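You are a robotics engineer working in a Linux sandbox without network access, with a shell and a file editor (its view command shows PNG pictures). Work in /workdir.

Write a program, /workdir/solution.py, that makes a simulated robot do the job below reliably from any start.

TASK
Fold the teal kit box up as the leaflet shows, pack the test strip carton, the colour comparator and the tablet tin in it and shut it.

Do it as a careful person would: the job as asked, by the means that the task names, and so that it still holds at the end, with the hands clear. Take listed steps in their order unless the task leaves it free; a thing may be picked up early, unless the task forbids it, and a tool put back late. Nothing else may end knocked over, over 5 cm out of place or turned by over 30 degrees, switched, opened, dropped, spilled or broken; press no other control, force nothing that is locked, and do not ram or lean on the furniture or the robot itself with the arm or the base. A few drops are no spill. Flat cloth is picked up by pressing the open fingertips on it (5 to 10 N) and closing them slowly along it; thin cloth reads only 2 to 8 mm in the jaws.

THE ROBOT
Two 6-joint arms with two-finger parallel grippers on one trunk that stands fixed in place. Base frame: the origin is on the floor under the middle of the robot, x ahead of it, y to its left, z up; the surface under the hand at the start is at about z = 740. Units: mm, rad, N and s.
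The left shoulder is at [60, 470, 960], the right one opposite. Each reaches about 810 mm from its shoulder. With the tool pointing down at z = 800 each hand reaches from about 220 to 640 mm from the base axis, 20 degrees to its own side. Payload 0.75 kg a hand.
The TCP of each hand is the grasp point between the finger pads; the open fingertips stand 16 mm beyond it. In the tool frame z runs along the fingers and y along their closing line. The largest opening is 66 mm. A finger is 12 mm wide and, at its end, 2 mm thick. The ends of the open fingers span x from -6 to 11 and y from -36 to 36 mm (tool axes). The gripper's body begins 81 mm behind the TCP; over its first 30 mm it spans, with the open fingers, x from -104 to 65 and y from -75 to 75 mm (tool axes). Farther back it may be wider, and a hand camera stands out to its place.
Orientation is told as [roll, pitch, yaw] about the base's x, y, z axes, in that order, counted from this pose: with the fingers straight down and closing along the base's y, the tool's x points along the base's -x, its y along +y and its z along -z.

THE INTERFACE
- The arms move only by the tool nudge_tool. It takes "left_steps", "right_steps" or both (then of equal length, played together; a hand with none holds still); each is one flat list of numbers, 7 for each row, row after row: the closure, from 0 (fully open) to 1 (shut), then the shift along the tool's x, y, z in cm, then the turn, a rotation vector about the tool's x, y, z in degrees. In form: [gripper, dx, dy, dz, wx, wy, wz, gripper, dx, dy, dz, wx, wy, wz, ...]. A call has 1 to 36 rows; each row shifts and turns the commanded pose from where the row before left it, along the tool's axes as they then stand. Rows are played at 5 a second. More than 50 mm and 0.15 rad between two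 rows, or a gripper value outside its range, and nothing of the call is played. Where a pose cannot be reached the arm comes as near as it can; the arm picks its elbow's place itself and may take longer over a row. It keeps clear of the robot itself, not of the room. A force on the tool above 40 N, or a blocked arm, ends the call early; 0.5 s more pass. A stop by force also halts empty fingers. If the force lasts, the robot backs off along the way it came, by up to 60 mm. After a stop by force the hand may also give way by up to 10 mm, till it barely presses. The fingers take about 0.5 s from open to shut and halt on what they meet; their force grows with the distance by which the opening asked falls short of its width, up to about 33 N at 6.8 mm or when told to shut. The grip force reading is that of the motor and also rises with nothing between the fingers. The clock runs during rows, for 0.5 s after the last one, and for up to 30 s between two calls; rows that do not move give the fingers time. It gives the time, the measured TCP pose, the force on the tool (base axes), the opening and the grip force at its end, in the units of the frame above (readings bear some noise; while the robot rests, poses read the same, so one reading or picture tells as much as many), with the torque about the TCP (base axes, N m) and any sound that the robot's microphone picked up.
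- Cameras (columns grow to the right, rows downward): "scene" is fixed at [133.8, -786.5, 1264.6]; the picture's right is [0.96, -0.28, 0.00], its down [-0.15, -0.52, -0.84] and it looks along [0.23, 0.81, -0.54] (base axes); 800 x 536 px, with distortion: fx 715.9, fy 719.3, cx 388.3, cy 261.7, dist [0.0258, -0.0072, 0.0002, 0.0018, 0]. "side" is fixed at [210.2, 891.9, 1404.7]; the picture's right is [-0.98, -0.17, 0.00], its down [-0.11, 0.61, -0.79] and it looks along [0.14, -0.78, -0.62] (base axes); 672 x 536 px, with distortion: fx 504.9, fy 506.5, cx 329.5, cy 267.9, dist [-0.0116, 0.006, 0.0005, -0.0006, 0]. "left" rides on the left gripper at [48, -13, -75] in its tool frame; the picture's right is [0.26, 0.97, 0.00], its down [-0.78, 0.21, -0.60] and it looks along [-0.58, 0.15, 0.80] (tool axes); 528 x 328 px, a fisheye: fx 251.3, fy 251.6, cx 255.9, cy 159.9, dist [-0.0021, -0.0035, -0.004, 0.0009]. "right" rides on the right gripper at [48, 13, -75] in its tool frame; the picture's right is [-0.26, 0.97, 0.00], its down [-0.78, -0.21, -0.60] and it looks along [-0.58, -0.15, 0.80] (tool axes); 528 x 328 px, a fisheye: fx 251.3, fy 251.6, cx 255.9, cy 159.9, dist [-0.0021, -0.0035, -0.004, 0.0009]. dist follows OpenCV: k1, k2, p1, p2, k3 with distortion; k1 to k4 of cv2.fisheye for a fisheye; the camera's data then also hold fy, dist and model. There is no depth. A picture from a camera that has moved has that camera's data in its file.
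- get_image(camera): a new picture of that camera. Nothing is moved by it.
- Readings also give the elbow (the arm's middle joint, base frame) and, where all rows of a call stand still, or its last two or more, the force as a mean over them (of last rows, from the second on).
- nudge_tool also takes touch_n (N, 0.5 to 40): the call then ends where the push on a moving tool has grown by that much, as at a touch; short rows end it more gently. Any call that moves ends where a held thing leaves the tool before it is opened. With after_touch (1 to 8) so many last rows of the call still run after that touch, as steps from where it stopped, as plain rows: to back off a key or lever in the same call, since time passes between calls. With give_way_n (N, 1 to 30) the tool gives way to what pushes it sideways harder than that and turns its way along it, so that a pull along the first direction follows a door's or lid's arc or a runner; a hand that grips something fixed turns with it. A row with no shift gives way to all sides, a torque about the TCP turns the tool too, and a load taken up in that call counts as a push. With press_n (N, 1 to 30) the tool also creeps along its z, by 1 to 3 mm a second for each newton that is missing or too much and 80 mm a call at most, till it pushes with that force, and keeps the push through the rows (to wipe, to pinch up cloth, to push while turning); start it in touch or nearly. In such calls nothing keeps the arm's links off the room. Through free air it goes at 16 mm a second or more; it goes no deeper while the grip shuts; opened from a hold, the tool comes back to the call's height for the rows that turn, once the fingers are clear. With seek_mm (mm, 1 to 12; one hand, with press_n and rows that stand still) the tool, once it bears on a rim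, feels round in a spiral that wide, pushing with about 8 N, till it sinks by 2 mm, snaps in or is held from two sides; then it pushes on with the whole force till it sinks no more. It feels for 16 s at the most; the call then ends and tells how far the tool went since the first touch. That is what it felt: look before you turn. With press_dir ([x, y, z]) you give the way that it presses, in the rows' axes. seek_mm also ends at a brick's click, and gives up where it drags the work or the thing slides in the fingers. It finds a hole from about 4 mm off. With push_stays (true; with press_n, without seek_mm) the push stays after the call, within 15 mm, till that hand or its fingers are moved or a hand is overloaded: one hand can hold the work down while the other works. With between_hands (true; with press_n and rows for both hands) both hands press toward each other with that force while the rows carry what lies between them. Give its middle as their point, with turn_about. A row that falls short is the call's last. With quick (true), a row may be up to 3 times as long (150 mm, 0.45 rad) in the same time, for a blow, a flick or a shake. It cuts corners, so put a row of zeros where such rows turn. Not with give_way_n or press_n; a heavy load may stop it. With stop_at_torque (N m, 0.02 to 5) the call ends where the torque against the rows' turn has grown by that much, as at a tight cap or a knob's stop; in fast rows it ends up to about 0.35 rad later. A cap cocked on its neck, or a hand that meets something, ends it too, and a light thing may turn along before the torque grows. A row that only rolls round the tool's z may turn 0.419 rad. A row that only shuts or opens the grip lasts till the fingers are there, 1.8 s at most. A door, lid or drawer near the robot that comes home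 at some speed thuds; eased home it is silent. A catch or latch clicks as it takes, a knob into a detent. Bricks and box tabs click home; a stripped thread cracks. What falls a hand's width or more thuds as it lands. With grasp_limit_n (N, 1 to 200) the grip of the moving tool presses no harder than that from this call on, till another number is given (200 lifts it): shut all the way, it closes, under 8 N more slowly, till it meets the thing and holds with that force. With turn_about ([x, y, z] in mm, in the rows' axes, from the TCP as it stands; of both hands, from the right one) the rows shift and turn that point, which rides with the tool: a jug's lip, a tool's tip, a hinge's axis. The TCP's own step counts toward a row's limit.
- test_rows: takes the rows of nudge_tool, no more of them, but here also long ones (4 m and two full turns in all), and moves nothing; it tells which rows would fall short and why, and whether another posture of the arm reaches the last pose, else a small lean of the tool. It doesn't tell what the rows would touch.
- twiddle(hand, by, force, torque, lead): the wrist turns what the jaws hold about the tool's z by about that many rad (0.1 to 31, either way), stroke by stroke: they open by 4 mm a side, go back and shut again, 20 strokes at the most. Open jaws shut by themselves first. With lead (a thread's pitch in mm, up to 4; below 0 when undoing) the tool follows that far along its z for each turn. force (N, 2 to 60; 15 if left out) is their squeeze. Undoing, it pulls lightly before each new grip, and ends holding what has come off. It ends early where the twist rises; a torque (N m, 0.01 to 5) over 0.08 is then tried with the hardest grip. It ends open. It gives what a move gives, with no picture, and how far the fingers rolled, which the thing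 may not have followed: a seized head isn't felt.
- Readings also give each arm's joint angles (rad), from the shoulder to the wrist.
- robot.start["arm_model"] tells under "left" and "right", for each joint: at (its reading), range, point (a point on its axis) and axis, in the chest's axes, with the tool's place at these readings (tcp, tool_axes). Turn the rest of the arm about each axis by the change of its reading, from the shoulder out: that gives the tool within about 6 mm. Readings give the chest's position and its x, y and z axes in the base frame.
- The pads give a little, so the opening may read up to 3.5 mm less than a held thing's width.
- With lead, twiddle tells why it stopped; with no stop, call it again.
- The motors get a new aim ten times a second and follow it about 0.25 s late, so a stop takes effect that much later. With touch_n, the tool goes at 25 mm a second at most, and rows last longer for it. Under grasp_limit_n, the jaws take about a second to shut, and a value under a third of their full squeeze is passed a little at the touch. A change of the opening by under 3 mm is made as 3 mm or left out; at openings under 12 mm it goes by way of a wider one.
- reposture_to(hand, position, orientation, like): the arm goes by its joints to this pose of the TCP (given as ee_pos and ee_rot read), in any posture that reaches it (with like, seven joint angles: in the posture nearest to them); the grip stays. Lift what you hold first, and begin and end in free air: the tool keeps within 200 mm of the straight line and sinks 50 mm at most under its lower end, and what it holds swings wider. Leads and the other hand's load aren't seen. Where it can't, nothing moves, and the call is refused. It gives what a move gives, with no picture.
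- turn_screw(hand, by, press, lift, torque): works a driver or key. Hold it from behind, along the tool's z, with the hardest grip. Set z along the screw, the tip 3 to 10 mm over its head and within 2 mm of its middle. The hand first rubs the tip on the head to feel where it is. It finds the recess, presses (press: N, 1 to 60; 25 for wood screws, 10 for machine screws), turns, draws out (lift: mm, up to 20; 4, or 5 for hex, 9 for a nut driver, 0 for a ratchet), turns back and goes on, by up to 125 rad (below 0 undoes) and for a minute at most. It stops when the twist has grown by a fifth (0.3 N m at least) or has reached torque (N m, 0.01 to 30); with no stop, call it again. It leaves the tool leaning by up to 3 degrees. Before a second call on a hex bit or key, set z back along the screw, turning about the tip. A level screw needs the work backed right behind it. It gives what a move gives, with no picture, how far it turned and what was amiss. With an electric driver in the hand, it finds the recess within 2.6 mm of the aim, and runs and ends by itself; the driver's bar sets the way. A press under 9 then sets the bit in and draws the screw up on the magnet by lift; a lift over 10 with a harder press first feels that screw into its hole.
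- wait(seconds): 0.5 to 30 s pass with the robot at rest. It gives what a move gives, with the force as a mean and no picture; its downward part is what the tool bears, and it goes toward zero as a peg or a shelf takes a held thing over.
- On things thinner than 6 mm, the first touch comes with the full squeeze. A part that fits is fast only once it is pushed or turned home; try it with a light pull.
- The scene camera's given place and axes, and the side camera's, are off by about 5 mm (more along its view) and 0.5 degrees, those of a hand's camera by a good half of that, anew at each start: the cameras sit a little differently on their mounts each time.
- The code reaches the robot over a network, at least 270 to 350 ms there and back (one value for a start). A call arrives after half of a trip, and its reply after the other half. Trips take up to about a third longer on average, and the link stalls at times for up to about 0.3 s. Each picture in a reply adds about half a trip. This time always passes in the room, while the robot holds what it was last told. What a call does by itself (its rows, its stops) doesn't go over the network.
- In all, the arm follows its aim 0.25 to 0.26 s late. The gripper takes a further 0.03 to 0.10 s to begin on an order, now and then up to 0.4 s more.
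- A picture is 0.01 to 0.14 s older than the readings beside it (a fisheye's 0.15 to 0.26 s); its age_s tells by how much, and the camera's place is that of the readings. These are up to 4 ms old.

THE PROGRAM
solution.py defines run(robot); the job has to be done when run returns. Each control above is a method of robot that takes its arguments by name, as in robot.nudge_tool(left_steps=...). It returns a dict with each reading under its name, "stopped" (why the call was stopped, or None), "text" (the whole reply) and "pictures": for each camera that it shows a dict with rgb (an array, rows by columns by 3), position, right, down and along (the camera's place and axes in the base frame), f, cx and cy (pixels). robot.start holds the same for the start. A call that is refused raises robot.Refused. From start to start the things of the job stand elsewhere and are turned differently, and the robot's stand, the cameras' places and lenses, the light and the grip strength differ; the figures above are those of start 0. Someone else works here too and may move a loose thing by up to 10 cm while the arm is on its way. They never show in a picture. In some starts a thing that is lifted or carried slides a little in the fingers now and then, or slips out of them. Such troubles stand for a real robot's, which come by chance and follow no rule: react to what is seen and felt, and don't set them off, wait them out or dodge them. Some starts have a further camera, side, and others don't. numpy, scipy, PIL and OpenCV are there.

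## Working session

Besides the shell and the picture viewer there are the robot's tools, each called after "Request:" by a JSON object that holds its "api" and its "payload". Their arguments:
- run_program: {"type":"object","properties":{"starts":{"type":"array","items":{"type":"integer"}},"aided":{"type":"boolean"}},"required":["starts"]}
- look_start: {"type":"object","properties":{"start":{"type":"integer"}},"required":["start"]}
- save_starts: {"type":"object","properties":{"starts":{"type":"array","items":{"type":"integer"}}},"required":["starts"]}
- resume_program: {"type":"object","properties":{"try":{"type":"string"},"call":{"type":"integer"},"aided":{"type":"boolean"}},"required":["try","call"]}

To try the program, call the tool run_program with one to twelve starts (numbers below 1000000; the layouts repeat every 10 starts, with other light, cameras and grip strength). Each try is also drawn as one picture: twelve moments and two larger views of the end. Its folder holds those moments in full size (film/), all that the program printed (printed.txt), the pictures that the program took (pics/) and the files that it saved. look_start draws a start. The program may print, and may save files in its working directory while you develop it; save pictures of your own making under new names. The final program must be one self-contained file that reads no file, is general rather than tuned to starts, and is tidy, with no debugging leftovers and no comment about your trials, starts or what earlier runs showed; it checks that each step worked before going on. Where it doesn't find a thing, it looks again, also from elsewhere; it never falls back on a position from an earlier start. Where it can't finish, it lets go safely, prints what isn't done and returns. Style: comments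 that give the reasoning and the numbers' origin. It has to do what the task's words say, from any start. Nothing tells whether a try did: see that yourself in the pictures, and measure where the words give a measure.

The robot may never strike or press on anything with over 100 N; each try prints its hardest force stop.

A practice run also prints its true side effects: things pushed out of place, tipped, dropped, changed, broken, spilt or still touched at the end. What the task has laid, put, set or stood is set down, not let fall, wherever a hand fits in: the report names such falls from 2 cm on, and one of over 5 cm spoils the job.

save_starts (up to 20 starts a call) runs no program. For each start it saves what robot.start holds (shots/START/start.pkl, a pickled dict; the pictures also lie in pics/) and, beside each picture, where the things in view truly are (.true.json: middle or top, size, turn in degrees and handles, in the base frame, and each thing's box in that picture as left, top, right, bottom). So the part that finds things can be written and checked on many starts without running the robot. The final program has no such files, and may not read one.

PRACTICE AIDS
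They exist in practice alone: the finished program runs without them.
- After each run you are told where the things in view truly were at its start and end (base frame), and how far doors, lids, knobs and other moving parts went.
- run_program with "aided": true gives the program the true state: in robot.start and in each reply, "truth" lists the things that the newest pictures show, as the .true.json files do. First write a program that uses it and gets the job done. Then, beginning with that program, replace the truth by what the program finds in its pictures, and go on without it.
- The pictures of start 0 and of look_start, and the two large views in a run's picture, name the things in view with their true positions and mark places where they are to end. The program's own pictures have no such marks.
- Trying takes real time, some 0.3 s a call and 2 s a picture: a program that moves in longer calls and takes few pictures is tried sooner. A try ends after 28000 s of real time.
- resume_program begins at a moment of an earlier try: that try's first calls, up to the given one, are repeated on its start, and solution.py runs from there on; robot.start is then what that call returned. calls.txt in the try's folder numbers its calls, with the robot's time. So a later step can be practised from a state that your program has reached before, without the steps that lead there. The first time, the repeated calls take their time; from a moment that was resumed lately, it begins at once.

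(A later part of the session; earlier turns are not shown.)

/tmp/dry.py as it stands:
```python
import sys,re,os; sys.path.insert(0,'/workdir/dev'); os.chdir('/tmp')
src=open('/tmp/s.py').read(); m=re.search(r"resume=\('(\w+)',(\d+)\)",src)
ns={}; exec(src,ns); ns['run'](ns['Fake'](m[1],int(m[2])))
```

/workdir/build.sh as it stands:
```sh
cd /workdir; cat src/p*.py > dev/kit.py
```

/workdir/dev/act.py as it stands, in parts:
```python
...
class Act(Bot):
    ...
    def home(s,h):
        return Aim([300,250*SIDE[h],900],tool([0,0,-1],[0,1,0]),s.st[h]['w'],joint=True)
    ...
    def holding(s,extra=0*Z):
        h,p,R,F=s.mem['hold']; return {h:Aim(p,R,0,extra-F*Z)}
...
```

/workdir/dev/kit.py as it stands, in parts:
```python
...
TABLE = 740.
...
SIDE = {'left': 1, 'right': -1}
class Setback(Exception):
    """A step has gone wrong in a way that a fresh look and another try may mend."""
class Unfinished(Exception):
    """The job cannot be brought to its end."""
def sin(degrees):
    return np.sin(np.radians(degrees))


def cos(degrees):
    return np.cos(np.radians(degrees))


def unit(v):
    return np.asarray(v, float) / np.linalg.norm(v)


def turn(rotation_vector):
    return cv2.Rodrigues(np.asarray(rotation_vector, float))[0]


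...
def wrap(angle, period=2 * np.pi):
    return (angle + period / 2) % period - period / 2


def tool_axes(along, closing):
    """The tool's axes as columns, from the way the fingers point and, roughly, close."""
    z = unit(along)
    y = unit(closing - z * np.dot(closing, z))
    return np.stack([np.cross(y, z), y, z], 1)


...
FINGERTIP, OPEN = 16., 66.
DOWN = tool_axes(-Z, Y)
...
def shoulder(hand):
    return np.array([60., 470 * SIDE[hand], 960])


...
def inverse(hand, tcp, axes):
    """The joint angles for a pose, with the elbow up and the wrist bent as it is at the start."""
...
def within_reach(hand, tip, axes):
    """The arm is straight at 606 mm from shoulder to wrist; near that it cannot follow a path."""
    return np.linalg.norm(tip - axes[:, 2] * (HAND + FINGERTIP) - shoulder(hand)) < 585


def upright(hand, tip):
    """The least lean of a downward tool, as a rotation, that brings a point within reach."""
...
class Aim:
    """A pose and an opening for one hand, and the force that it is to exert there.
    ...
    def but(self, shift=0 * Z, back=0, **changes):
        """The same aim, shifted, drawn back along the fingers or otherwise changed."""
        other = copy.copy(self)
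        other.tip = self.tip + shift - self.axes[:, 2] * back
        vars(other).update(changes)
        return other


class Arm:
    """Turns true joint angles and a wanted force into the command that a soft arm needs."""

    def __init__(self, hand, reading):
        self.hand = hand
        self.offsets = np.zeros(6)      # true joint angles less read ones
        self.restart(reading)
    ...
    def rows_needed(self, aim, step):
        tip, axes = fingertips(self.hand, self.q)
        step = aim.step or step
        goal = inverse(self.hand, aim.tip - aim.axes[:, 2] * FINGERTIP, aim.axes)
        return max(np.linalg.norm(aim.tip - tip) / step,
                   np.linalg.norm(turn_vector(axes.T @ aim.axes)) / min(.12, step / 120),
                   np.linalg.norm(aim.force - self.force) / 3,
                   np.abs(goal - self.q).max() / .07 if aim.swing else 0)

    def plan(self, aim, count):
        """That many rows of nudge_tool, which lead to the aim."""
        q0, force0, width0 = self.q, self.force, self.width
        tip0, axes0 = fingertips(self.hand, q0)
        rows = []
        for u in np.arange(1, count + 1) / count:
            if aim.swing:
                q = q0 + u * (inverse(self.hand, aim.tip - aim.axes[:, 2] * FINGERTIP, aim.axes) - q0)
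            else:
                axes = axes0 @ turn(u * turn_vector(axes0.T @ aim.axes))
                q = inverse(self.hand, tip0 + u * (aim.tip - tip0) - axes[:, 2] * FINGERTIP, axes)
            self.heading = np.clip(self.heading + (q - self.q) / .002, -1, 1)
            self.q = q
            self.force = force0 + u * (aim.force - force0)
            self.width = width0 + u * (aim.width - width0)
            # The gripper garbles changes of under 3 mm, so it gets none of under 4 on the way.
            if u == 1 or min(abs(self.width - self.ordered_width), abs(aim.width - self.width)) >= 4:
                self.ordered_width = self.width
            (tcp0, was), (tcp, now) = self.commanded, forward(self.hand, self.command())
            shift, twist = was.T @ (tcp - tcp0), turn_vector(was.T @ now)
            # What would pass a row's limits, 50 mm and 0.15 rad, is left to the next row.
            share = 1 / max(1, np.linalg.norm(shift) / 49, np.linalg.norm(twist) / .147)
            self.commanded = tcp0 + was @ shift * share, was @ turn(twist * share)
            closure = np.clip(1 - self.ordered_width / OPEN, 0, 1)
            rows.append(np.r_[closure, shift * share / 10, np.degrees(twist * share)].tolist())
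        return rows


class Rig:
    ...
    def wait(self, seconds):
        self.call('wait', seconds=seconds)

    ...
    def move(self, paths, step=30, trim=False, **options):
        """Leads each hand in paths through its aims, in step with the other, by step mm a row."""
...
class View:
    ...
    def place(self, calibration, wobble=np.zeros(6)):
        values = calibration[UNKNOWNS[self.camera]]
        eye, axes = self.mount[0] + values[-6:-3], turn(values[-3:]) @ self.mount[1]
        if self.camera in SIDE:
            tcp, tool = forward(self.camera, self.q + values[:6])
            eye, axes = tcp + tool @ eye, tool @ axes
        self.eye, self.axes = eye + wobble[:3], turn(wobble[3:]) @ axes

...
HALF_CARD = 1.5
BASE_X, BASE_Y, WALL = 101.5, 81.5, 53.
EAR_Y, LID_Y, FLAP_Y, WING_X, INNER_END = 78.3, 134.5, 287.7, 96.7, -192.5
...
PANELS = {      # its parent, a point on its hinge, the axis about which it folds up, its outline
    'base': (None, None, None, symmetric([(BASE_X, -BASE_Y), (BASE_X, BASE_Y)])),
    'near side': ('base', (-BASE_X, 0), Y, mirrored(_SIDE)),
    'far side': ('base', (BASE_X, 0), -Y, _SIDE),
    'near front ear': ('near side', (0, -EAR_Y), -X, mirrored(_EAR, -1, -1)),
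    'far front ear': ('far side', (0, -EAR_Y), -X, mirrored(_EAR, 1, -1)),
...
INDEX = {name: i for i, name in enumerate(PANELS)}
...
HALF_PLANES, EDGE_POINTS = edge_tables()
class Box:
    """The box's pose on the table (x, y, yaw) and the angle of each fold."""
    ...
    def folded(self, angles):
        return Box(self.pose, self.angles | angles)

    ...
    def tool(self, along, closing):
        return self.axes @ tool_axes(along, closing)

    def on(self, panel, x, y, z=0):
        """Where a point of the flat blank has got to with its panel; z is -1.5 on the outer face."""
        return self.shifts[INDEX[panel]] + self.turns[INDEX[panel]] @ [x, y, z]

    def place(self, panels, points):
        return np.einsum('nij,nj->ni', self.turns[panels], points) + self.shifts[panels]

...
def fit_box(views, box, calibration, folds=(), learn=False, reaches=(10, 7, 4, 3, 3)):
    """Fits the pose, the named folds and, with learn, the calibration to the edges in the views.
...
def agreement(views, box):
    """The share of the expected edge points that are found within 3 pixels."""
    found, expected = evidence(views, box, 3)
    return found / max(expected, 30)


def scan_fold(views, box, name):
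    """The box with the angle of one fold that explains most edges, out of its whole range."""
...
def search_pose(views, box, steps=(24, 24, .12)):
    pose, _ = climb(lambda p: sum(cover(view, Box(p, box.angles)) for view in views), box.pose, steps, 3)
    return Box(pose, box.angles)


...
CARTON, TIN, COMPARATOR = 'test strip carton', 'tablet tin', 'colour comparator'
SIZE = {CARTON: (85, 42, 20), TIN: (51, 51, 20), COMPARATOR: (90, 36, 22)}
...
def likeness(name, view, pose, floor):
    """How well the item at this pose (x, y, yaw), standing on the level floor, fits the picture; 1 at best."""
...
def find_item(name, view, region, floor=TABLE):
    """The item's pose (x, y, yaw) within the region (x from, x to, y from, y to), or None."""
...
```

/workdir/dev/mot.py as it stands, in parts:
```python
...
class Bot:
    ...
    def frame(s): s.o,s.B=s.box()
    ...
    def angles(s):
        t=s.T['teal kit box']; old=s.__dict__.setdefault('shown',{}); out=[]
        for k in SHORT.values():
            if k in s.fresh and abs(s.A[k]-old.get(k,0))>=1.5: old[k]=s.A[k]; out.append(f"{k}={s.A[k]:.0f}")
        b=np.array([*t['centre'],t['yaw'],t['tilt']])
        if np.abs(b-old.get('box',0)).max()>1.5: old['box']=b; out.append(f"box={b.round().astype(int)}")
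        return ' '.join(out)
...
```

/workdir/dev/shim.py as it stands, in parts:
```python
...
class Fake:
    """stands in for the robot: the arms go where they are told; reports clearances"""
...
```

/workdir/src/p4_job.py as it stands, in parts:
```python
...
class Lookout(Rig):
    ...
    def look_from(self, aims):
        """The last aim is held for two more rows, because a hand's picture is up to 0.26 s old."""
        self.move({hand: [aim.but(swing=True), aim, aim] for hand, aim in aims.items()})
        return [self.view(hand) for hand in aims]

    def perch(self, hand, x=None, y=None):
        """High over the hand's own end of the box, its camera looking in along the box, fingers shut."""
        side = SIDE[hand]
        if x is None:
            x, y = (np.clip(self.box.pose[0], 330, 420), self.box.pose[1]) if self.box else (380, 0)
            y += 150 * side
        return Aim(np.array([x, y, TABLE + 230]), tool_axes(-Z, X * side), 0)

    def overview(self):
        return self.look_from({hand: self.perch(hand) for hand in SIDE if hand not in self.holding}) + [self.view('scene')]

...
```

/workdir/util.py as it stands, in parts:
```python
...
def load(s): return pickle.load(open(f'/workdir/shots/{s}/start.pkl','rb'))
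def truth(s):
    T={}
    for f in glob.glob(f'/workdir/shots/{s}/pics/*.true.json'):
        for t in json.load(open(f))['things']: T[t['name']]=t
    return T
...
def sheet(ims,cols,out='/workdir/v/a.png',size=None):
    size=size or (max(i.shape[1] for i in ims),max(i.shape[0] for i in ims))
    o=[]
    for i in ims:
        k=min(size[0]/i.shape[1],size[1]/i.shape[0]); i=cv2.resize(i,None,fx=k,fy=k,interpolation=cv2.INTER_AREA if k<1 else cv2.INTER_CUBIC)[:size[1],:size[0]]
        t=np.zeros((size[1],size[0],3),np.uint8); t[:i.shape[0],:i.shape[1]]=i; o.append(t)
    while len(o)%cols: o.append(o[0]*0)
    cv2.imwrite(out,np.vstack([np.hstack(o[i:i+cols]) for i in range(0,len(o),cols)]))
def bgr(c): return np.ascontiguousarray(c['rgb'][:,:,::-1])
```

```bash
cd /workdir; python3 - <<'E'
import re
s=open('src/p4_job.py').read()
s+='''
    def survey(self, expected=()):
        """Measures the box's pose and the folds in expected, which names the angles that they should now have."""
        expected = dict(expected)
        for _ in range(3):
            views = self.overview()
            guess = self.box.folded(expected)
            for search in (False, True):
                box = fit_box(views, search_pose(views, guess) if search else guess, self.calibration)[0]
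                for name in expected:
                    box = scan_fold(views, box, name)
                box = fit_box(views, box, self.calibration, list(expected))[0]
                if agreement(views, box) > .5:
                    self.box = box
                    return
            expected = guess.angles
        raise Unfinished('the box was lost from sight')
'''
open('src/p4_job.py','w').write(s)
E
cat > src/p5_folds.py <<'E'


class Folder(Lookout):
    """Folds the box.

    A crease springs back to about 0.6 of the angle at which it was held for 8 s, so each one is
    held well beyond its place. Two numbers in a row such as (0, 40) are x and y in the box's frame.
    """

    def reach_for(self, hand, aim, way=Z, far=80, near=14):
        """Comes up to an aim from one side and learns there by how much the arm falls short."""
        self.move({hand: [aim.but(way * far, swing=True), aim.but(way * near, step=20)]}, trim=True)

    def hold_down(self, hand, x, y, along, closing, force=20):
        aim = Aim(self.box.at(x, y, 3), self.box.tool(along, closing), 0)
        self.reach_for(hand, aim)
        self.holding[hand] = aim.but(force=-force * Z)
        self.move({hand: [aim, self.holding[hand]]}, 5)

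    def bracing(self, force=0 * Z):
        """The holding hand's aim, with a force against the other hand's push."""
        return {hand: aim.but(force=aim.force + force) for hand, aim in self.holding.items()}

    def release(self):
        for hand in list(self.holding):
            aim = self.holding.pop(hand).but(force=0 * Z)
            aim.width = aim.width or 36 * (self.width(hand) > 5)
            self.move({hand: [aim, aim, aim.but(Z * 15), aim.but(Z * 100, step=30)]}, 6)

    def lies_at(self, x, y, yaw, slack=1):
        return (np.abs(self.box.pose - [x, y, np.radians(yaw)]) < slack * np.array([8, 10, .06])).all()

    def slide_blank(self, x, y, yaw):
        """Drags the blank by two fingertips, one on the lid and one on the base. They slip a little."""
        goal = np.array([x, y, np.radians(yaw)])
        way = [Box(self.box.pose + u * (goal - self.box.pose)) for u in np.linspace(0, 1, 5)]
        aims = {}
        for hand, spot in (('left', 200), ('right', -40)):
            points = [box.at(0, spot, 3) for box in way]
            farthest = max(points, key=lambda point: np.linalg.norm(point - shoulder(hand)))
            axes = upright(hand, farthest + Z * 60) @ DOWN
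            pull = 7 * unit(points[-1] - points[0])
            aims[hand] = [Aim(point, axes, 0, pull - 12 * Z) for point in points]
        first, last = ({hand: path[k].but(force=0 * Z) for hand, path in aims.items()} for k in (0, -1))
        self.move({hand: [aim.but(Z * 70, swing=True), aim.but(Z * 14, step=15)] for hand, aim in first.items()}, trim=True)
        self.move({hand: [first[hand], first[hand].but(force=-12 * Z), *path] for hand, path in aims.items()}, 6)
        self.move({hand: [aim, aim.but(Z * 15), aim.but(Z * 80, step=30)] for hand, aim in last.items()}, 6)

    # A panel that lies flat on the table is prised up by its edge: a fingertip slides along the
    # table, pushes on the edge toward the hinge, and carries it up by friction.

    def edge_aims(self, hinge, out, length, axes, finger):
        """Gives the aim of a finger at the edge of a panel that stands at an angle, or deep behind it."""
        hinge = self.box.at(*hinge, HALF_CARD)
        across = np.cross(out, Z)
        along = unit(axes[:, 2] - across * (axes[:, 2] @ across))

        def at(angle, deep=0, gap=0, inward=0, onward=0, down=0, width=OPEN):
            radial, normal = out * cos(angle) + Z * sin(angle), Z * cos(angle) - out * sin(angle)
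            behind = deep * (along if along @ normal < 0 else -radial)
            point = hinge + radial * length - normal * HALF_CARD + behind + gap * out
            return Aim(point, axes, width, onward * normal - inward * radial - down * Z, finger)

        return at

    def prise(self, hand, at, out, push, down, lift, top):
        self.reach_for(hand, at(0, gap=7))
        self.move({hand: [at(0, gap=7), at(0, gap=7, down=2), at(0, inward=3, down=2), at(0, inward=.7 * push, down=3)],
                   **self.bracing(out * .3 * push)}, 3)
        self.move({hand: at(0, inward=push, down=down), **self.bracing(out * .5 * push)}, 3)
        self.move({hand: [at(a, inward=push, onward=lift * (1 + a / 40)) for a in range(0, top + 1, 5)]}, 6)
        self.wait(3)
        clear = at(top - 25, gap=12)
        self.move({hand: [at(top - 10, inward=4, onward=2), at(top - 20), clear, clear.but(Z * 80, step=30)], **self.bracing()}, 6)

    def take_side(self, name):
        """One hand holds the base down; the other, which is returned with its aims, works on a side wall.

        Each hand leans toward its own shoulder, so that the two keep clear of each other.
        """
        if name == 'near side':
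            self.hold_down('right', 55, 30, [.15, .7, -1], Y, 23)
            hand, sx, axes = 'left', -1, self.box.tool([.21, -.15, -1], -X)
        else:
            self.hold_down('left', -45, -30, [.15, -.6, -1], Y, 23)
            hand, sx, axes = 'right', 1, self.box.tool([-.21, .25, -1], -X)
        out = sx * self.box.axes[:, 0]
        return hand, self.edge_aims((sx * BASE_X, -sx * 35), out, WALL, axes, -sx), out

    def prise_side(self, name):
        self.prise(*self.take_side(name), push=16 + 3 * self.tries, down=10, lift=3, top=40)

    def fold_side(self, name):
        """The finger goes behind the raised edge and takes the wall over to 135 degrees."""
        hand, at, _ = self.take_side(name)
        start = min(self.box.angles[name], 65)
        deep = min(14, WALL * sin(start) - 1)
        self.reach_for(hand, at(start, deep, gap=12), near=10)
        rising = [at(a, np.interp(a, [start, 70], [deep, 14]), inward=np.interp(a, [45, 75], [6, 0]), onward=3)
                  for a in np.linspace(start, 90, 8)[1:]]
        # The hand closes half way, or its other finger would meet the base.
        over = [at(a, 14, onward=4, width=32) for a in np.linspace(90, 135, 5)]
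        self.move({hand: [at(start, deep, gap=9), at(start, deep, inward=6, onward=1), *rising, *over]}, 7)
        self.wait(8)
        back = [at(a, 14, width=32) for a in np.linspace(135, 60, 5)]
        self.move({hand: [*back, back[-1].but(Z * 70, step=30)]}, 10)

    def fold_ear(self, name):
        """Pinches an ear from above, 40 mm from its hinge, and twists it in by 150 degrees."""
        sx, sy = (-1 if 'near' in name else 1), (-1 if 'front' in name else 1)
        if sy < 0:
            self.hold_down('left', 0, 60, [.15, -.55, -1], -X, 15)
        else:
            self.hold_down('right', 0, -48, [0, .45, -1], X, 15)
        hand = 'right' if sy < 0 else 'left'

        def at(angle, width, x=104):
            twist = turn(Z * np.radians(sx * sy * angle))
            point = np.array([sx * x, sy * EAR_Y, 27]) + twist @ Y * sy * 40
            return Aim(self.box.at(*point), self.box.axes @ twist @ tool_axes(-Z, X * sx * sy), width)

        # The side wall leans outward, and the pinch draws it upright.
        start, top_x = self.box.angles[name], BASE_X + 45 * cos(self.box.angles[PANELS[name][0]])
        self.reach_for(hand, at(start, 34, top_x), far=70, near=38)
        self.move({hand: [at(start, 34, top_x), at(start, 16, 103), at(start, 0, 102), at(start, 0, 102)]}, 10)
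        self.move({hand: [at(a, 0, np.interp(a, [0, 45], [102, 104])) for a in np.linspace(start, 150, 16)[1:]]}, 15)
        self.wait(8)
        self.move({hand: [*(at(a, 0) for a in range(140, 89, -10)), at(90, 20), at(90, 20), at(90, 20).but(Z * 70, step=30)]}, 15)

    # The front wall, the wall top and the inner wall lie in one strip, and are the right hand's.

    def hold_behind_front(self):
        self.hold_down('left', 0, 40, [.15, -.8, -1], -X)

    def strip_end(self):
        """The height of the strip's end over the table."""
        return self.box.on('inner wall', 0, INNER_END, -HALF_CARD)[2] - TABLE

    def prise_strip(self):
        """The strip bends at all three creases, so that its end turns about a point 118 mm from the middle."""
        self.hold_behind_front()
        out = -self.box.axes[:, 1]
        at = self.edge_aims((0, -118), out, -INNER_END - 118, self.box.tool([0, .21, -1], Y), -1)
        self.prise('right', at, out, push=15 + 3 * self.tries, down=6, lift=2, top=30)

    def crease_strip(self):
        """Stands the strip up, pinches it across the wall top and creases that first.

        Left to itself, the strip would roll up at one of its two close creases only.
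        """
        self.hold_behind_front()
        wall, bend = self.box.angles['front wall'], self.box.angles['wall top'] + self.box.angles['inner wall']

        def behind(wall, bend, deep, gap=0, push=0):
            edge = self.box.folded({'front wall': wall, 'wall top': .6 * bend, 'inner wall': .4 * bend})
            axes = self.box.tool([0, .21, -1], Y)
            point = edge.on('inner wall', 0, INNER_END, -HALF_CARD) + axes[:, 2] * deep - self.box.axes[:, 1] * gap
            return Aim(point, axes, OPEN, -push * edge.turns[INDEX['inner wall']] @ -Y, -1)

        def pinch(wall, top, width=0):
            strip = self.box.folded({'front wall': wall, 'wall top': top, 'inner wall': 0})
            axes = strip.turns[INDEX['inner wall']] @ tool_axes(Y, Z)
            return Aim(strip.on('inner wall', 0, INNER_END + 57, -HALF_CARD * (width > 0)), axes, width, finger=-1)

        deep = min(14, self.strip_end() - 2)
        self.reach_for('right', behind(wall, bend, deep, gap=12), near=10)
        rising = [behind(wall + (40 - wall) * u, bend + (15 - bend) * u, deep + (14 - deep) * u, push=3 * (1 - u))
                  for u in np.linspace(0, 1, 5)]
        self.move({'right': [behind(wall, bend, deep, gap=9), *rising]}, 8, trim=True)
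        self.move({'right': [behind(52, 15, 20), behind(62, 16, 35)]}, 8, trim=True)
        self.move({'right': [pinch(62, 16, 40), pinch(64, 14, 12), pinch(64, 14), pinch(64, 14)]}, 8)
        self.move({'right': [pinch(64 - 58 * u, 14 + 72 * u) for u in np.linspace(0, 1, 6)[1:]]
                   + [pinch(6, top) for top in (97, 108, 119)]}, 10)
        self.wait(8)
        rest = pinch(30, 72).but(width=30)
        self.move({'right': [pinch(20, 90), pinch(30, 72), rest, rest, rest.but(back=80, step=20)]}, 8)

    def roll_strip(self):
        """One finger raises the front wall from outside; closing, the other draws the inner wall in."""
        self.hold_behind_front()

        def at(y, z, width, tilt=0, finger=-1):
            return Aim(self.box.at(0, y, z), self.box.tool([0, sin(tilt), -cos(tilt)], Y), width, finger=finger)

        def on_wall(angle, height, width, tilt):
            point = self.box.folded({'front wall': angle}).on('front wall', 0, -BASE_Y - height, -HALF_CARD)
            return at(0, 0, width, tilt).but(point - self.box.at(0, 0, 0))

        start = max(45, self.box.angles['front wall'] + 5)
        self.move({'right': [at(-150, 125, OPEN, 10).but(swing=True), at(-190, 110, OPEN, 25), at(-185, 60, OPEN, 25),
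                             at(-165, 18, OPEN, 35).but(step=15)]}, trim=True)
        for path in ([at(-150, 6, OPEN, 35), at(-126, 6, OPEN, 35), on_wall(start - 5, 44, OPEN, 35), on_wall(start, 44, OPEN, 35)],
                     [on_wall(max(start, 60), 44, OPEN, 40), on_wall(75, 44, OPEN, 50)],
                     [on_wall(82, 44, OPEN, 58)],       # tilted so far, the upper finger clears the strip's end
                     [on_wall(80, 25, OPEN, 58)]):
            self.move({'right': path}, 6, trim=True)
        self.move({'right': [on_wall(82, 18, 62, 48), on_wall(84, 18, 52, 35), on_wall(86, 18, 43, 20), on_wall(88, 18, 34, 8),
                             on_wall(89, 17, 24, 0), on_wall(90, 16, 16, 0)]}, 4)
        shut = at(-77, 16, 0, finger=0)
        for _ in range(5):
            self.move({'right': [shut] * 4}, 4)
            self.wait(6)
            if self.width('right') < 11:
                break
            # The inner wall has stuck half way. Its crease gives with time, and a lower grip has more leverage.
            self.move({'right': [at(-71, 22, 30, finger=0)] * 2}, 6, trim=True)
            self.move({'right': at(-70, 15, 30, finger=0)}, 4)
        # A hard grip flattens the double wall, so that its tabs pass their slots. Easing it lets them in.
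        clicks = self.clicks
        for grip in (200, 14, 10, 8, 6, 5, 4, 3):
            self.move({'right': [shut.but(force=-15 * Z)] * 4}, 4, grasp_limit_n=grip)
            if self.clicks >= clicks + 2:
                break
        loose = shut.but(width=36)
        self.move({'right': [shut, loose, loose, loose.but(Z * 80, step=30)]}, 6, grasp_limit_n=200)

    # From here on the box is held by its double front wall.

    def front_wall_aim(self, box, tilt=0):
        """The grip on the front wall, with the box tipped forward about its front edge."""
        tip = turn(X * np.radians(tilt))
        return Aim(box.at(*(tip @ [0, 5, 18] - Y * 83)), box.axes @ tip @ DOWN, 0)

    def hold_front_wall(self):
        grip = self.front_wall_aim(self.box)
        self.reach_for('right', grip.but(width=36), near=4)
        self.move({'right': [grip.but(width=36), grip, grip, grip]}, 6)
        self.holding['right'] = grip
        if not 6 < self.width('right') < 12:
            raise Setback('the front wall is not between the fingers')

    def shift_box(self, x, y, yaw):
        self.hold_front_wall()
        self.holding['right'] = self.front_wall_aim(Box([x, y, np.radians(yaw)]))
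        self.move(self.holding, 8)

    def raise_back_wall(self):
        """Tipping the box lifts the flap off the table; the left hand's finger goes under it and swings the lid up."""
        self.hold_front_wall()

        def at(y, z, lean):
            return Aim(self.box.at(0, y, z), self.box.tool([0, -sin(lean), -cos(lean)], Y), OPEN, finger=1)

        def under(angle):
            return at(BASE_Y + 228 * cos(angle) + HALF_CARD * sin(angle), HALF_CARD + 228 * sin(angle) - HALF_CARD * cos(angle),
                      np.interp(angle, [25, 90], [45, 10]))

        self.move({'left': at(355, 90, 45).but(swing=True)})
        self.move({'right': self.front_wall_aim(self.box, 7)}, 3)
        self.move({'left': at(355, 22, 45)}, 15, trim=True)
        self.move({'left': [at(345, 15, 45), at(312, 15, 45), under(10)]}, 10)
        self.holding['right'].force = -4 * Z
        self.move({'left': under(18), **self.holding}, 6)
        self.move({'left': [under(a) for a in np.linspace(18, 97, 9)[1:]]}, 15)
        self.wait(8)
        self.move({'left': [*(under(a) for a in np.linspace(97, 50, 5)[1:]), under(50).but(back=60)]}, 20)

    def pinch_and_fold(self, at, start, top, rest):
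        """The left hand takes a panel between its fingers, holds it at the top angle and lets it come back."""
        self.hold_front_wall()
        self.reach_for('left', at(start).but(width=60), -at(start).axes[:, 2], near=40)
        self.move({'left': [at(start).but(width=width) for width in (60, 20, 0, 0)]}, 10)
        self.move({'left': [at(a) for a in np.linspace(start, top, 15)[1:]]}, 15)
        self.wait(8)
        loose = at(rest).but(width=26)
        self.move({'left': [*(at(a) for a in np.linspace(top, rest, 6)[1:]), loose, loose, loose.but(back=80, step=30)]}, 15)

    def fold_wing(self, name):
        """The fingers come along the wing's crease, past the flap."""
        sx = -1 if name == 'near wing' else 1

        def at(angle):
            box = self.box.folded({name: angle})
            axes = box.turns[INDEX[name]] @ tool_axes([-sx * sin(5), -cos(5), 0], -Z)
            return Aim(box.on(name, sx * (WING_X + 36), 248), axes, 0)

        self.pinch_and_fold(at, self.box.angles[name], 145, 88)

    def fold_flap(self):
        def at(angle):
            box = self.box.folded({'flap': angle})
            return Aim(box.on('flap', 0, FLAP_Y + 7), box.turns[INDEX['flap']] @ tool_axes(-Y, -Z), 0)

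        self.pinch_and_fold(at, self.box.angles['flap'], 112, 68)

    def shut_lid(self):
        """The left hand swings the lid over from behind; the right tucks the flap in and presses the lid home."""
        def from_behind(wall, lid, radius, pitch, width=0):
            point = self.box.folded({'back wall': wall, 'lid': lid}).on('lid', 0, LID_Y + radius, -HALF_CARD)
            axes = self.box.tool([0, -cos(pitch), -sin(pitch)], [0, sin(pitch), -cos(pitch)])
            return Aim(point, axes, width, finger=-1)

        def astride(lid, flap, on_lid, on_flap):
            """One fingertip on the lid and one on the flap, so far from the crease between them."""
            box = self.box.folded({'back wall': 90, 'lid': lid, 'flap': flap})
            upper, lower = box.on('lid', 0, FLAP_Y - on_lid, -HALF_CARD), box.on('flap', 0, FLAP_Y + on_flap, -HALF_CARD)
            axes = tool_axes(np.cross(upper - lower, self.box.axes[:, 0]), upper - lower)
            return Aim(upper, axes, np.linalg.norm(upper - lower), finger=1)

        ahead = -self.box.axes[:, 1]
        on_wall = Aim(self.box.at(0, -76, 60), self.box.tool([0, 1, -1.1], X), 50)
        self.reach_for('right', on_wall, far=50, near=12)
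        self.holding['right'] = on_wall.but(force=-14 * Z)
        self.move({'right': [on_wall, self.holding['right']]}, 4)

        wall, lid = self.box.angles['back wall'], self.box.angles['lid']
        under = from_behind(wall - 10, lid, 125, max(20, lid + 8))
        self.move({'left': [from_behind(0, 0, 0, 45).but(swing=True, tip=self.box.at(0, 340, 230)),
                            under.but(tip=self.box.at(0, 340, under.tip[2] - TABLE + 10))]}, trim=True)
        self.move({'left': under}, 15, trim=True)
        self.move({'left': [from_behind(a, lid, 125, max(20, lid + 8)) for a in np.linspace(wall, 90, 5)]}, 15, trim=True)
        self.move({'left': [from_behind(90, max(lid, 15), 120, 26), from_behind(90, max(lid, 30), 120, 32),
                            from_behind(90, max(lid, 32), 118, 42, OPEN)]}, 8, trim=True)
        # The upper finger slides down the lid, until the lower one can back up the back wall.
        self.move({'left': [from_behind(90, 42, 85, 52, OPEN), from_behind(90, 52, 47, 60, OPEN)]}, 8, trim=True)
        stop = from_behind(90, 54, 46, 35, OPEN)
        self.move({'left': stop}, 8, trim=True)

        self.holding = {'left': stop}
        waiting = astride(54, 55, 25, 32)
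        self.move({'right': [on_wall, on_wall.but(Z * 5), on_wall.but(Z * 35 + ahead * 60, step=20)]}, 6)
        self.move({'right': [on_wall.but(Z * 105 + ahead * 80), waiting.but(back=60, swing=True), waiting.but(back=15)]}, trim=True)
        # The flap's tip meets the front wall with the lid at 72 degrees. By then it has to point inward.
        for lid, flap, on_lid, on_flap in ((56, 60, 25, 32), (58, 80, 24, 28), (60, 100, 23, 26), (62, 118, 22, 24),
                                           (68, 118, 22, 24), (74, 118, 22, 23), (79, 112, 22, 20)):
            push = ahead * np.interp(flap, [60, 118], [0, 4])
            self.move({'right': astride(lid, flap, on_lid, on_flap), 'left': stop.but(force=push)}, 6, trim=True)
        # At the end one fingertip is on the wall top, and keeps the other from pushing the lid below it.
        flush = Aim(self.box.at(0, -68, 56), self.box.tool([0, .05, -1], Y), 18)
        self.move({'right': flush.but(Z * 27), 'left': stop}, 6, trim=True)
        self.move({'right': [flush, flush.but(force=-10 * Z)]}, 4)
        self.wait(8)
        self.holding = {'right': flush}
        self.move({'left': [stop.but(back=80), stop.but(Z * 80, back=80)]})
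E
cat > src/p6_items.py <<'E'


# Where each item goes in the box, with its long side across the box. That leaves room for the
# fingers between the items and the walls, and for the wings and the flap along the walls.
SLOTS = {CARTON: (35, -26), COMPARATOR: (35, 33), TIN: (-54, 0)}
WHOLE_TABLE = (200, 700, -640, 680)


def footprint(name, pose):
    length, width, _ = SIZE[name]
    corners = np.array(list(itertools.product((-length / 2, length / 2), (-width / 2, width / 2), (0,))))
    return corners @ turn(pose[2] * Z).T + [pose[0], pose[1], TABLE]


class Packer(Folder):
    """Moves the three items."""

    def search_items(self, names):
        """Each hand looks over its end of the table. An item counts as found where two pictures agree on it."""
        views = self.overview()
        for y in (280, 410, 540):
            views += self.look_from({hand: self.perch(hand, 400, y * side) for hand, side in SIDE.items()})
        for name in names:
            poses = [(pose, likeness(name, view, pose, TABLE)) for view in views
                     for pose in [find_item(name, view, WHOLE_TABLE)] if pose is not None]
            groups = [[other for other in poses if np.linalg.norm((other[0] - pose)[:2]) < 15] for pose, _ in poses]
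            group = max(groups, key=lambda group: sum(score for _, score in group), default=[])
            self.items[name] = max(group, key=lambda sighting: sighting[1])[0] if len(group) > 1 else None

    def grips(self, hand, name, pose, goal):
        """The aims at which the hand takes an item across its width, and sets it down at the goal."""
        def cost(aims):
            rolls = [inverse(hand, aim.tip - aim.axes[:, 2] * FINGERTIP, aim.axes)[5] for aim in aims]
            # The gripper's housing stands out by 104 mm along the tool's -x, and the leaflet stands at the back.
            toward_leaflet = max(0, -aims[0].axes[0, 0]) * (pose[0] > 480)
            return abs(rolls[0] - rolls[1]) + 10 * (np.abs(rolls).max() > 2.7) + 20 * toward_leaflet

        yaw = goal[2] if name == TIN else pose[2]
        here, there = np.r_[pose[:2], self.floor(pose) + 4], np.r_[goal[:2], self.floor(goal) + 4]
        take = upright(hand, here + Z * 30)
        options = []
        for flip, other_flip in itertools.product((0, np.pi), repeat=2):
            axes = take @ turn(Z * (yaw + flip)) @ DOWN
            level = turn(Z * (goal[2] - yaw + other_flip)) @ axes
            options.append((Aim(here, axes, OPEN), Aim(there, level if within_reach(hand, there, level) else upright(hand, there) @ level, 0)))
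        return min(options, key=cost)

    def floor(self, pose):
        x, y, _ = (np.r_[pose[:2], TABLE] - self.box.origin) @ self.box.axes
        return TABLE + 2 * HALF_CARD * (abs(x) < BASE_X and abs(y) < BASE_Y)

    def close_look(self, hand, name, pose, grip):
        """With the fingertips 100 mm over an item, the hand's camera has all of it in view, nearly from above."""
        hover = grip.but(grip.axes[:, 0] * 12, back=115, width=OPEN)
        view, = self.look_from({hand: hover})
        return find_item(name, view, (pose[0] - 60, pose[0] + 60, pose[1] - 60, pose[1] + 60), self.floor(pose))

    def move_item(self, name, goal):
        """Carries an item to the goal, as low as the things on the way allow, and sets it down."""
        pose, self.items[name] = self.items[name], None
        hand, other = ('left', 'right') if pose[1] > self.box.pose[1] + 40 else ('right', 'left')
        self.move({hand: self.perch(hand, 400, np.clip(pose[1], -540, 540)).but(swing=True),
                   other: self.perch(other, 380, 330 * SIDE[other]).but(swing=True)})
        for _ in range(4):
            before, pose = pose, self.close_look(hand, name, pose, self.grips(hand, name, pose, goal)[0])
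            if pose is None:
                raise Setback(f'the {name} is no longer where it was')
            if np.linalg.norm((pose - before)[:2]) < 5 and abs(wrap(pose[2] - before[2], np.pi)) < .1:
                break
        take, put = self.grips(hand, name, pose, goal)
        width = SIZE[name][1]
        self.move({hand: take.but(back=30)}, 15, trim=True)
        self.move({hand: take}, 8, trim=True)
        # 15 N holds the items, which weigh under 1 N, and does not crush the carton.
        self.move({hand: [take.but(width=0)] * 7}, grasp_limit_n=15)
        self.carrying = hand
        self.check_grip(name)
        self.move({hand: [take.but(Z * 10, width=0, step=8), *self.carry(take.but(width=0), put)]}, 20, trim=True)
        self.check_grip(name)
        self.move({hand: put.but(Z * 8)}, 10, trim=True)
        self.move({hand: [put, put.but(force=-3 * Z), put.but(force=-3 * Z)]}, 4)
        self.check_grip(name)
        self.carrying = None
        loose = put.but(width=min(OPEN, width + 12))
        self.move({hand: [put, loose, loose, loose, loose.but(back=30), loose.but(back=80, step=25)]}, 8, grasp_limit_n=200)
        self.items[name] = self.close_look(hand, name, goal, put)
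        self.move({hand: self.here(hand).but(Z * 110 + unit(shoulder(hand) - put.tip) * 40)})

    def check_grip(self, name):
        """The pads give, so the opening reads up to 3.5 mm less than the item's width."""
        if not -7 < self.width(self.carrying) - SIZE[name][1] < 4:
            raise Setback(f'the {name} is not between the fingers')

    def carry(self, take, put):
        """The way from one aim to the other: 35 mm up, which clears the other items, or 20 mm over the card."""
        card = self.box.place(EDGE_POINTS[:, 0].astype(int), EDGE_POINTS[:, 2:5])
        turning = np.r_[min(take.tip[0], 440), take.tip[1:]]
        line = np.linspace(turning, put.tip, 2 + int(np.linalg.norm(put.tip - turning) / 20))
        heights = []
        for point in line:
            near = card[np.linalg.norm((card - point)[:, :2], axis=1) < 75]
            heights.append(max([35, *(near[:, 2] + 20 - TABLE)]))
        # Rising all the way up to the highest point and sinking after it keeps the way smooth.
        heights = np.minimum(np.maximum.accumulate(heights), np.maximum.accumulate(heights[::-1])[::-1])
        return [take.but(Z * heights[0]), take.but(Z * heights[0] + turning - take.tip),
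                *(put.but(tip=point + Z * height, swing=not k) for k, (point, height) in enumerate(zip(line, heights)))]

    def in_the_way(self, name):
        """The blank and the hands that fold it need x up to 600 and y from -250 to 390."""
        pose = self.items[name]
        corners = footprint(name, pose)
        return ((corners[:, 0] < 600) & (corners[:, 1] > -250) & (corners[:, 1] < 390)).any()

    def set_aside(self, name):
        pose = self.items[name]
        others = [other[:2] for key, other in self.items.items() if key != name and other is not None]
        rows = (450,) if pose[1] > self.box.pose[1] + 40 else (-320, -420)
        spots = [np.array(spot) for spot in itertools.product(range(330, 531, 25), rows)]
        self.move_item(name, np.r_[min(spots, key=lambda spot: np.linalg.norm(spot - pose[:2]) + sum(
            20 * max(0, 115 - np.linalg.norm(spot - other)) for other in others)), 0])

    def is_packed(self, name):
        if self.items[name] is None:
            return False
        x, y, _ = ((footprint(name, self.items[name]) - self.box.origin) @ self.box.axes).T
        return np.abs(x).max() < 90 and -62 < y.min() and y.max() < 72

    def pack(self, name):
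        self.move_item(name, np.r_[self.box.at(*SLOTS[name], 0)[:2], self.box.pose[2]])
E
cat > src/p7_main.py <<'E'


class Job(Packer):
    """The steps in the leaflet's order, each made until the pictures show that it has worked."""

    def step(self, what, done, make, *arguments, expected=(), most=5):
        for self.tries in range(most + 1):
            if done():
                return
            if self.tries == most:
                raise Unfinished(f'could not {what}')
            try:
                make(*arguments)
                self.release()
            except Setback:
                self.let_go()
            self.survey(expected)

    def let_go(self):
        """Opens each hand a little, draws it back along its fingers and lifts it."""
        self.holding, self.carrying = {}, None
        for hand in SIDE:
            loose = self.here(hand).but(width=min(OPEN, self.width(hand) + 20))
            if loose.tip[2] < TABLE + 220:
                try:
                    self.move({hand: [loose] * 3 + [loose.but(back=70), loose.but(Z * 60, back=70)]}, 12, grasp_limit_n=200)
                except Setback:
                    pass

    def item_step(self, what, name, done, make):
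        def look_and_make():
            if self.items.get(name) is None:
                self.search_items([name])
            if self.items[name] is not None and not done(name):
                make(name)

        self.step(f'{what} the {name}', lambda: self.items.get(name) is not None and done(name), look_and_make)

    def fold_step(self, name, least, make, *arguments, expected):
        self.step(f'fold the {name}', lambda: self.box.angles[name] > least, make, *arguments, expected=expected)

    def place_step(self, make, *pose):
        self.step('bring the box within reach', lambda: self.lies_at(*pose, slack=1 + self.tries / 4), make, *pose)

    def clear_table(self):
        self.search_items(SIZE)
        for name in SIZE:
            self.item_step('set aside', name, lambda name: not self.in_the_way(name), self.set_aside)

    def fold_sides(self):
        # The near side needs table under the finger and room for the wrist before the robot's stand.
        # The far side and all that follows have to be nearer, within the arms' reach.
        for name, x in (('near side', max(412, (self.table_edge or 265) + 177)), ('far side', 358)):
            self.place_step(self.slide_blank, x, -2, -8)
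            self.fold_step(name, 11, self.prise_side, name, expected={name: 22})
            self.fold_step(name, 70, self.fold_side, name, expected={name: 80})

    def fold_ears(self):
        for name in ('far front ear', 'near front ear', 'far back ear', 'near back ear'):
            self.fold_step(name, 75, self.fold_ear, name, expected={name: 90})

    def fold_front(self):
        strip = ('front wall', 'wall top', 'inner wall')

        def bend():
            return self.box.angles['wall top'] + self.box.angles['inner wall']

        self.place_step(self.slide_blank, 360, 0, -6)
        self.step('lift the front wall', lambda: self.strip_end() > 8, self.prise_strip, expected=zip(strip, (1, 7, 8)))
        self.step('crease the front wall', lambda: bend() > 45, self.crease_strip, expected=zip(strip, (27, 61, 7)))
        self.step('lock the front wall', lambda: self.box.angles['front wall'] > 80 and bend() > 160, self.roll_strip,
                  expected=zip(strip, (90, 82, 98)))

    def fold_lid(self):
        self.place_step(self.shift_box, 360, 0, -6)
        self.fold_step('back wall', 30, self.raise_back_wall, expected={'back wall': 39, 'lid': 0})
        for name in ('near wing', 'far wing'):
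            self.fold_step(name, 74, self.fold_wing, name, expected={'back wall': 39, name: 83})
        self.fold_step('flap', 50, self.fold_flap, expected={'back wall': 39, 'lid': 0, 'flap': 65})

    def pack_items(self):
        for name in SLOTS:
            self.item_step('pack', name, self.is_packed, self.pack)

    def shut(self):
        self.place_step(self.shift_box, 360, 0, -6)
        self.step('shut the lid', lambda: self.box.angles['back wall'] + self.box.angles['lid'] > 175, self.shut_lid,
                  expected={'back wall': 90, 'lid': 90, 'flap': 90})


def run(robot):
    job = Job(robot)
    try:
        for stage in (job.calibrate, job.clear_table, job.fold_sides, job.fold_ears, job.fold_front, job.fold_lid,
                      job.pack_items, job.shut):
            stage()
    except (Setback, Unfinished, robot.Refused) as trouble:
        job.let_go()
        print(f'Not done: {trouble}.')
E
sed -i 's/expected=zip(strip, \(([0-9, ]*)\))/expected=dict(zip(strip, \1))/' src/p7_main.py; grep -n "zip(strip" src/p7_main.py; sh build.sh; cat dry.py | head -20; python3 -c "
from util import *
for s in range(10):
    T=truth(s); print(s,[(k,v.get('centre'),v.get('size'),v.get('yaw')) for k,v in T.items() if not k.startswith('teal') and k not in ('test strip carton','tablet tin','colour comparator')])"
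```

```text
69:        self.step('lift the front wall', lambda: self.strip_end() > 8, self.prise_strip, expected=dict(zip(strip, (1, 7, 8))))
70:        self.step('crease the front wall', lambda: bend() > 45, self.crease_strip, expected=dict(zip(strip, (27, 61, 7))))
72:                  expected=dict(zip(strip, (90, 82, 98))))
import sys,re,os; sys.path.insert(0,'/workdir/dev'); os.chdir('/tmp')
src=open('/workdir/solution.py').read(); m=re.search(r"resume=\('(\w+)',(\d+)\)",src)
ns={}; exec(src,ns); ns['run'](ns['Fake'](m[1],int(m[2])))
0 []
1 []
2 []
3 []
4 []
5 []
6 []
7 []
8 []
9 []
```

```bash
cd /workdir; cat > dry.py <<'E'
import sys,os; sys.path.insert(0,'/workdir/dev'); sys.path.insert(0,'/workdir'); os.chdir('/tmp')
from shim import *
import util, collections
class Dry(Job):
    def view(s,c): return None
    def overview(s): s.robot.transit=True; v=super().overview(); s.robot.transit=False; return v
    def calibrate(s):
        t=s.T['teal kit box']; s.box=Box([*t['centre'][:2],np.radians(t['yaw'])]); s.table_edge=s.edge; s.overview()
        s.real={n:np.array([*s.T[n]['centre'][:2],np.radians(s.T[n]['yaw'])]) for n in SIZE}
    def survey(s,expected=(),**k): s.box=s.box.folded(dict(expected)); s.overview()
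    def search_items(s,names):
        for y in (280,410,540): s.look_from({h:s.perch(h,400,y*sd) for h,sd in SIDE.items()})
        s.items.update({n:s.real[n] for n in names})
    def close_look(s,hand,name,pose,grip):
        kit.find_item=lambda *a,**k:pose
        s.real[name]=pose; return super().close_look(hand,name,pose,grip)
    def check_grip(s,n): pass
    def width(s,h): return 8.5 if s.reading[h+'_grip_width']<1 and sys._getframe(1).f_code.co_name!='release' else s.reading[h+'_grip_width']
    def slide_blank(s,x,y,yaw): super().slide_blank(x,y,yaw); s.box=Box([x,y,np.radians(yaw)],s.box.angles)
    def move(s,paths,*a,**k):
        p=list(paths.values())[0]; p=p if isinstance(p,list) else [p]
        if sys._getframe(1).f_code.co_name in('reach_for',) and p[0].swing:
            s.robot.transit=True; super().move({list(paths)[0]:p[0]}); s.robot.transit=False
        super().move(paths,*a,**k)
seen=collections.defaultdict(list)
for st in map(int,sys.argv[1:]):
    f=Fake(util.load(st)); j=Dry(f); f.job=j; j.T=util.truth(st); j.edge=240
    for stage in (j.calibrate,j.clear_table,j.fold_sides,j.fold_ears,j.fold_front,j.fold_lid,j.pack_items,j.shut): stage()
    for w in dict.fromkeys(f.warn): seen[w].append(st)
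for w,l in seen.items(): print(w,l)
E
time python3 dry.py 2
```

```text
prise:908 l gap=16.26 [2]
release:865 r table=1.34 [2]
release:865 r table=5.72 [2]
prise:907 lr gap=15.78 [2]
prise:908 r gap=18.57 [2]
overview:777 lr gap=14.00 [2]
overview:777 lr gap=8.84 [2]
fold_ear:962 r body=7.70 [2]
release:865 l table=5.59 [2]
release:865 l table=8.30 [2]
pinch_and_fold:1100 l lim=0.01 [2]
real	0m21.336s
user	0m21.426s
sys	0m0.052s
```

```bash
cd /workdir; cat > /tmp/t.py <<'E'
import sys; sys.path.insert(0,'/workdir/dev')
from kit import *
np.set_printoptions(precision=2,suppress=True,linewidth=200)
for bw in (30,39,48):
  for yaw in (-9,-5,-1):
    b0=Box([364,-2,np.radians(yaw)],{'back wall':bw})
    out=[]
    for name,sx in (('near wing',-1),('far wing',1)):
      for lam in (5,):
        Q=[]
        for a in (0,45,90,145):
            box=b0.folded({name:a}); ax=box.turns[INDEX[name]]@tool_axes([-sx*sin(lam),-cos(lam),0],-Z); p=box.on(name,sx*(WING_X+36),248)
            Q.append(inverse('left',p-ax[:,2]*16,ax))
        Q=np.array(Q); out.append(f'{name} j4 {Q[:,3]} j5 {Q[:,4]} j6 {Q[:,5]}')
    print(bw,yaw,*out)
E
python3 /tmp/t.py
```

```text
30 -9 near wing j4 [1.57 1.47 1.32 1.24] j5 [1.03 0.97 0.99 1.1 ] j6 [-1.35 -0.33  0.64  1.63] far wing j4 [1.08 1.05 1.09 1.23] j5 [1.36 1.29 1.17 1.08] j6 [-0.5  -1.24 -2.09  3.03]
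30 -5 near wing j4 [1.74 1.63 1.44 1.34] j5 [1.01 0.92 0.93 1.04] j6 [-1.44 -0.38  0.61  1.58] far wing j4 [1.13 1.1  1.15 1.31] j5 [1.28 1.21 1.1  1.02] j6 [-0.57 -1.3  -2.14  2.98]
30 -1 near wing j4 [1.95 1.81 1.58 1.46] j5 [1.01 0.87 0.87 0.98] j6 [-1.52 -0.45  0.56  1.53] far wing j4 [1.18 1.16 1.22 1.4 ] j5 [1.21 1.14 1.03 0.96] j6 [-0.63 -1.35 -2.18  2.92]
39 -9 near wing j4 [1.47 1.31 1.15 1.1 ] j5 [0.85 0.8  0.86 0.99] j6 [-1.04  0.02  0.97  1.9 ] far wing j4 [0.94 0.89 0.92 1.06] j5 [1.3  1.24 1.11 0.98] j6 [-0.33 -1.05 -1.87 -3.02]
39 -5 near wing j4 [1.64 1.43 1.24 1.18] j5 [0.78 0.72 0.78 0.92] j6 [-1.09  0.01  0.98  1.9 ] far wing j4 [0.98 0.93 0.96 1.12] j5 [1.22 1.15 1.03 0.91] j6 [-0.38 -1.08 -1.89 -3.05]
39 -1 near wing j4 [1.84 1.58 1.33 1.27] j5 [0.72 0.63 0.7  0.84] j6 [-1.14 -0.    0.99  1.89] far wing j4 [1.03 0.98 1.01 1.19] j5 [1.14 1.07 0.95 0.84] j6 [-0.42 -1.11 -1.91 -3.08]
48 -9 near wing j4 [1.23 1.02 0.89 0.89] j5 [0.68 0.68 0.79 0.92] j6 [-0.62  0.46  1.36  2.23] far wing j4 [0.78 0.72 0.71 0.83] j5 [1.28 1.24 1.1  0.93] j6 [-0.14 -0.84 -1.63 -2.75]
48 -5 near wing j4 [1.33 1.06 0.92 0.94] j5 [0.59 0.59 0.71 0.84] j6 [-0.6   0.54  1.43  2.26] far wing j4 [0.81 0.74 0.74 0.87] j5 [1.19 1.15 1.02 0.86] j6 [-0.16 -0.84 -1.62 -2.74]
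48 -1 near wing j4 [1.45 1.09 0.94 0.99] j5 [0.49 0.5  0.63 0.77] j6 [-0.57  0.63  1.52  2.31] far wing j4 [0.84 0.76 0.76 0.9 ] j5 [1.11 1.07 0.94 0.78] j6 [-0.17 -0.84 -1.6  -2.72]
```

```bash
cd /workdir; python3 - <<'E'
def sub(f,a,b,n=1):
    s=open('src/'+f).read(); assert s.count(a)>=1,(f,a); open('src/'+f,'w').write(s.replace(a,b) if n==0 else s.replace(a,b,n))
open('/workdir/ed.py','w').write('''def sub(f,a,b,n=1):
    import glob
    f=glob.glob('/workdir/src/p%s*'%f)[0] if isinstance(f,int) else f
    s=open(f).read(); assert s.count(a)>=1,(f,a); assert n==0 or s.count(a)==1,('many',a); open(f,'w').write(s.replace(a,b))
def between(f,a,b,new):
    import glob
    f=glob.glob('/workdir/src/p%s*'%f)[0] if isinstance(f,int) else f
    s=open(f).read(); i=s.index(a); j=s.index(b,i+1) if b else len(s); open(f,'w').write(s[:i]+new+s[j:])
''')
E
python3 - <<'E'
from ed import *
sub(1,'''        vars(other).update(changes)
        return other
''','''        vars(other).update(changes)
        return other

    def flipped(self):
        """The same aim with the two fingers changing places."""
        return self.but(axes=self.axes * [-1, -1, 1])

    def joints(self, hand):
        return inverse(hand, self.tip - self.axes[:, 2] * FINGERTIP, self.axes)
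''')
sub(1,"        goal = inverse(self.hand, aim.tip - aim.axes[:, 2] * FINGERTIP, aim.axes)\n","")
sub(1,"np.abs(goal - self.q).max()","np.abs(aim.joints(self.hand) - self.q).max()")
sub(1,"(inverse(self.hand, aim.tip - aim.axes[:, 2] * FINGERTIP, aim.axes) - q0)","(aim.joints(self.hand) - q0)")
sub(6,"inverse(hand, aim.tip - aim.axes[:, 2] * FINGERTIP, aim.axes)[5]","aim.joints(hand)[5]")
sub(5,"aim.but(Z * 100, step=30)]}, 6)","aim.but(Z * 15, back=100, step=30)]}, 6)")
sub(5,"[-.21, .25, -1]","[-.21, .32, -1]")
between(5,"    def pinch_and_fold","    def fold_wing",'''    def pinch_and_fold(self, at, start, top, rest):
        """The left hand takes a panel between its fingers, holds it at the top angle and lets it come back."""
        self.hold_front_wall()
        path = [at(a) for a in (*np.linspace(start, top, 15), *np.linspace(top, rest, 6))]
        # Of the two ways round, the one that keeps the last joint farther from its stop.
        path = min(path, [aim.flipped() for aim in path], key=lambda aims: max(abs(aim.joints('left')[5]) for aim in aims))
        self.reach_for('left', path[0].but(width=60), -path[0].axes[:, 2], near=40)
        self.move({'left': [path[0].but(width=width) for width in (60, 20, 0, 0)]}, 10)
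        self.move({'left': path[1:15]}, 15)
        self.wait(8)
        loose = path[-1].but(width=26)
        self.move({'left': [*path[16:], loose, loose, loose.but(back=80, step=30)]}, 15)

''')
sub(7,"360, 0, -6","*WORK_POSE",0)
between(7,"        # The near side needs","            self.fold_step(name, 11",'''        # The near side needs table under the finger, and room for the wrist before the robot's stand.
        farther = (max(412, (self.table_edge or 265) + 177), -2, -8)
        for name, pose in (('near side', farther), ('far side', WORK_POSE)):
            self.place_step(self.slide_blank, *pose)
''')
sub(7,'''class Job(Packer):''','''# At this x, y and yaw both arms reach every fold, and their grippers clear the robot's stand.
WORK_POSE = (365, -2, -5)


class Job(Packer):''')
sub(7,"        for self.tries in range(most + 1):\n","        for self.tries in range(most + 1):\n")
E
sh build.sh; python3 dry.py 0 1 2 3 7 8
```

```text
prise:914 l gap=16.26 [0, 2, 7]
release:871 r table=1.34 [0, 1, 2, 3, 7, 8]
release:871 r table=5.72 [0, 1, 2, 3, 7, 8]
prise:913 lr gap=17.12 [0, 1, 2, 3, 7, 8]
release:871 l table=5.55 [0, 1, 2, 3, 7, 8]
release:871 l table=8.23 [0, 1, 2, 3, 7, 8]
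prise:914 l gap=16.25 [1, 3, 8]
move_item:1252 r easel=-15.63 [7]
move_item:1253 r easel=-34.16 [7]
move_item:1255 r easel=-12.57 [7]
move_item:1258 r easel=-2.81 [7]
close_look:1235 l lim=-0.04 [7]
move_item:1252 l lim=-0.04 [7]
move_item:1253 l lim=-0.05 [7, 8]
move_item:1255 l lim=-0.04 [7, 8]
move_item:1258 l lim=-0.04 [7, 8]
move_item:1258 l lim=-0.07 jump=6.24 [7, 8]
move_item:1252 l easel=-28.20 [8]
move_item:1253 l easel=-43.68 [8]
move_item:1255 l easel=-25.28 [8]
move_item:1258 l easel=-15.59 [8]
close_look:1235 l lim=-0.05 [8]
move_item:1252 l lim=-0.05 [8]
```

```bash
cd /workdir; python3 - <<'E'
from util import *
ims=[]
for s in (3,5,7,8):
    st=load(s); c=st['pictures']['scene']
    ims.append(bgr(c))
    c=st['pictures'].get('side')
    ims.append(bgr(c) if c else bgr(st['pictures']['left']))
sheet(ims,4,size=(420,300))
E
```

```text
(no output)
```

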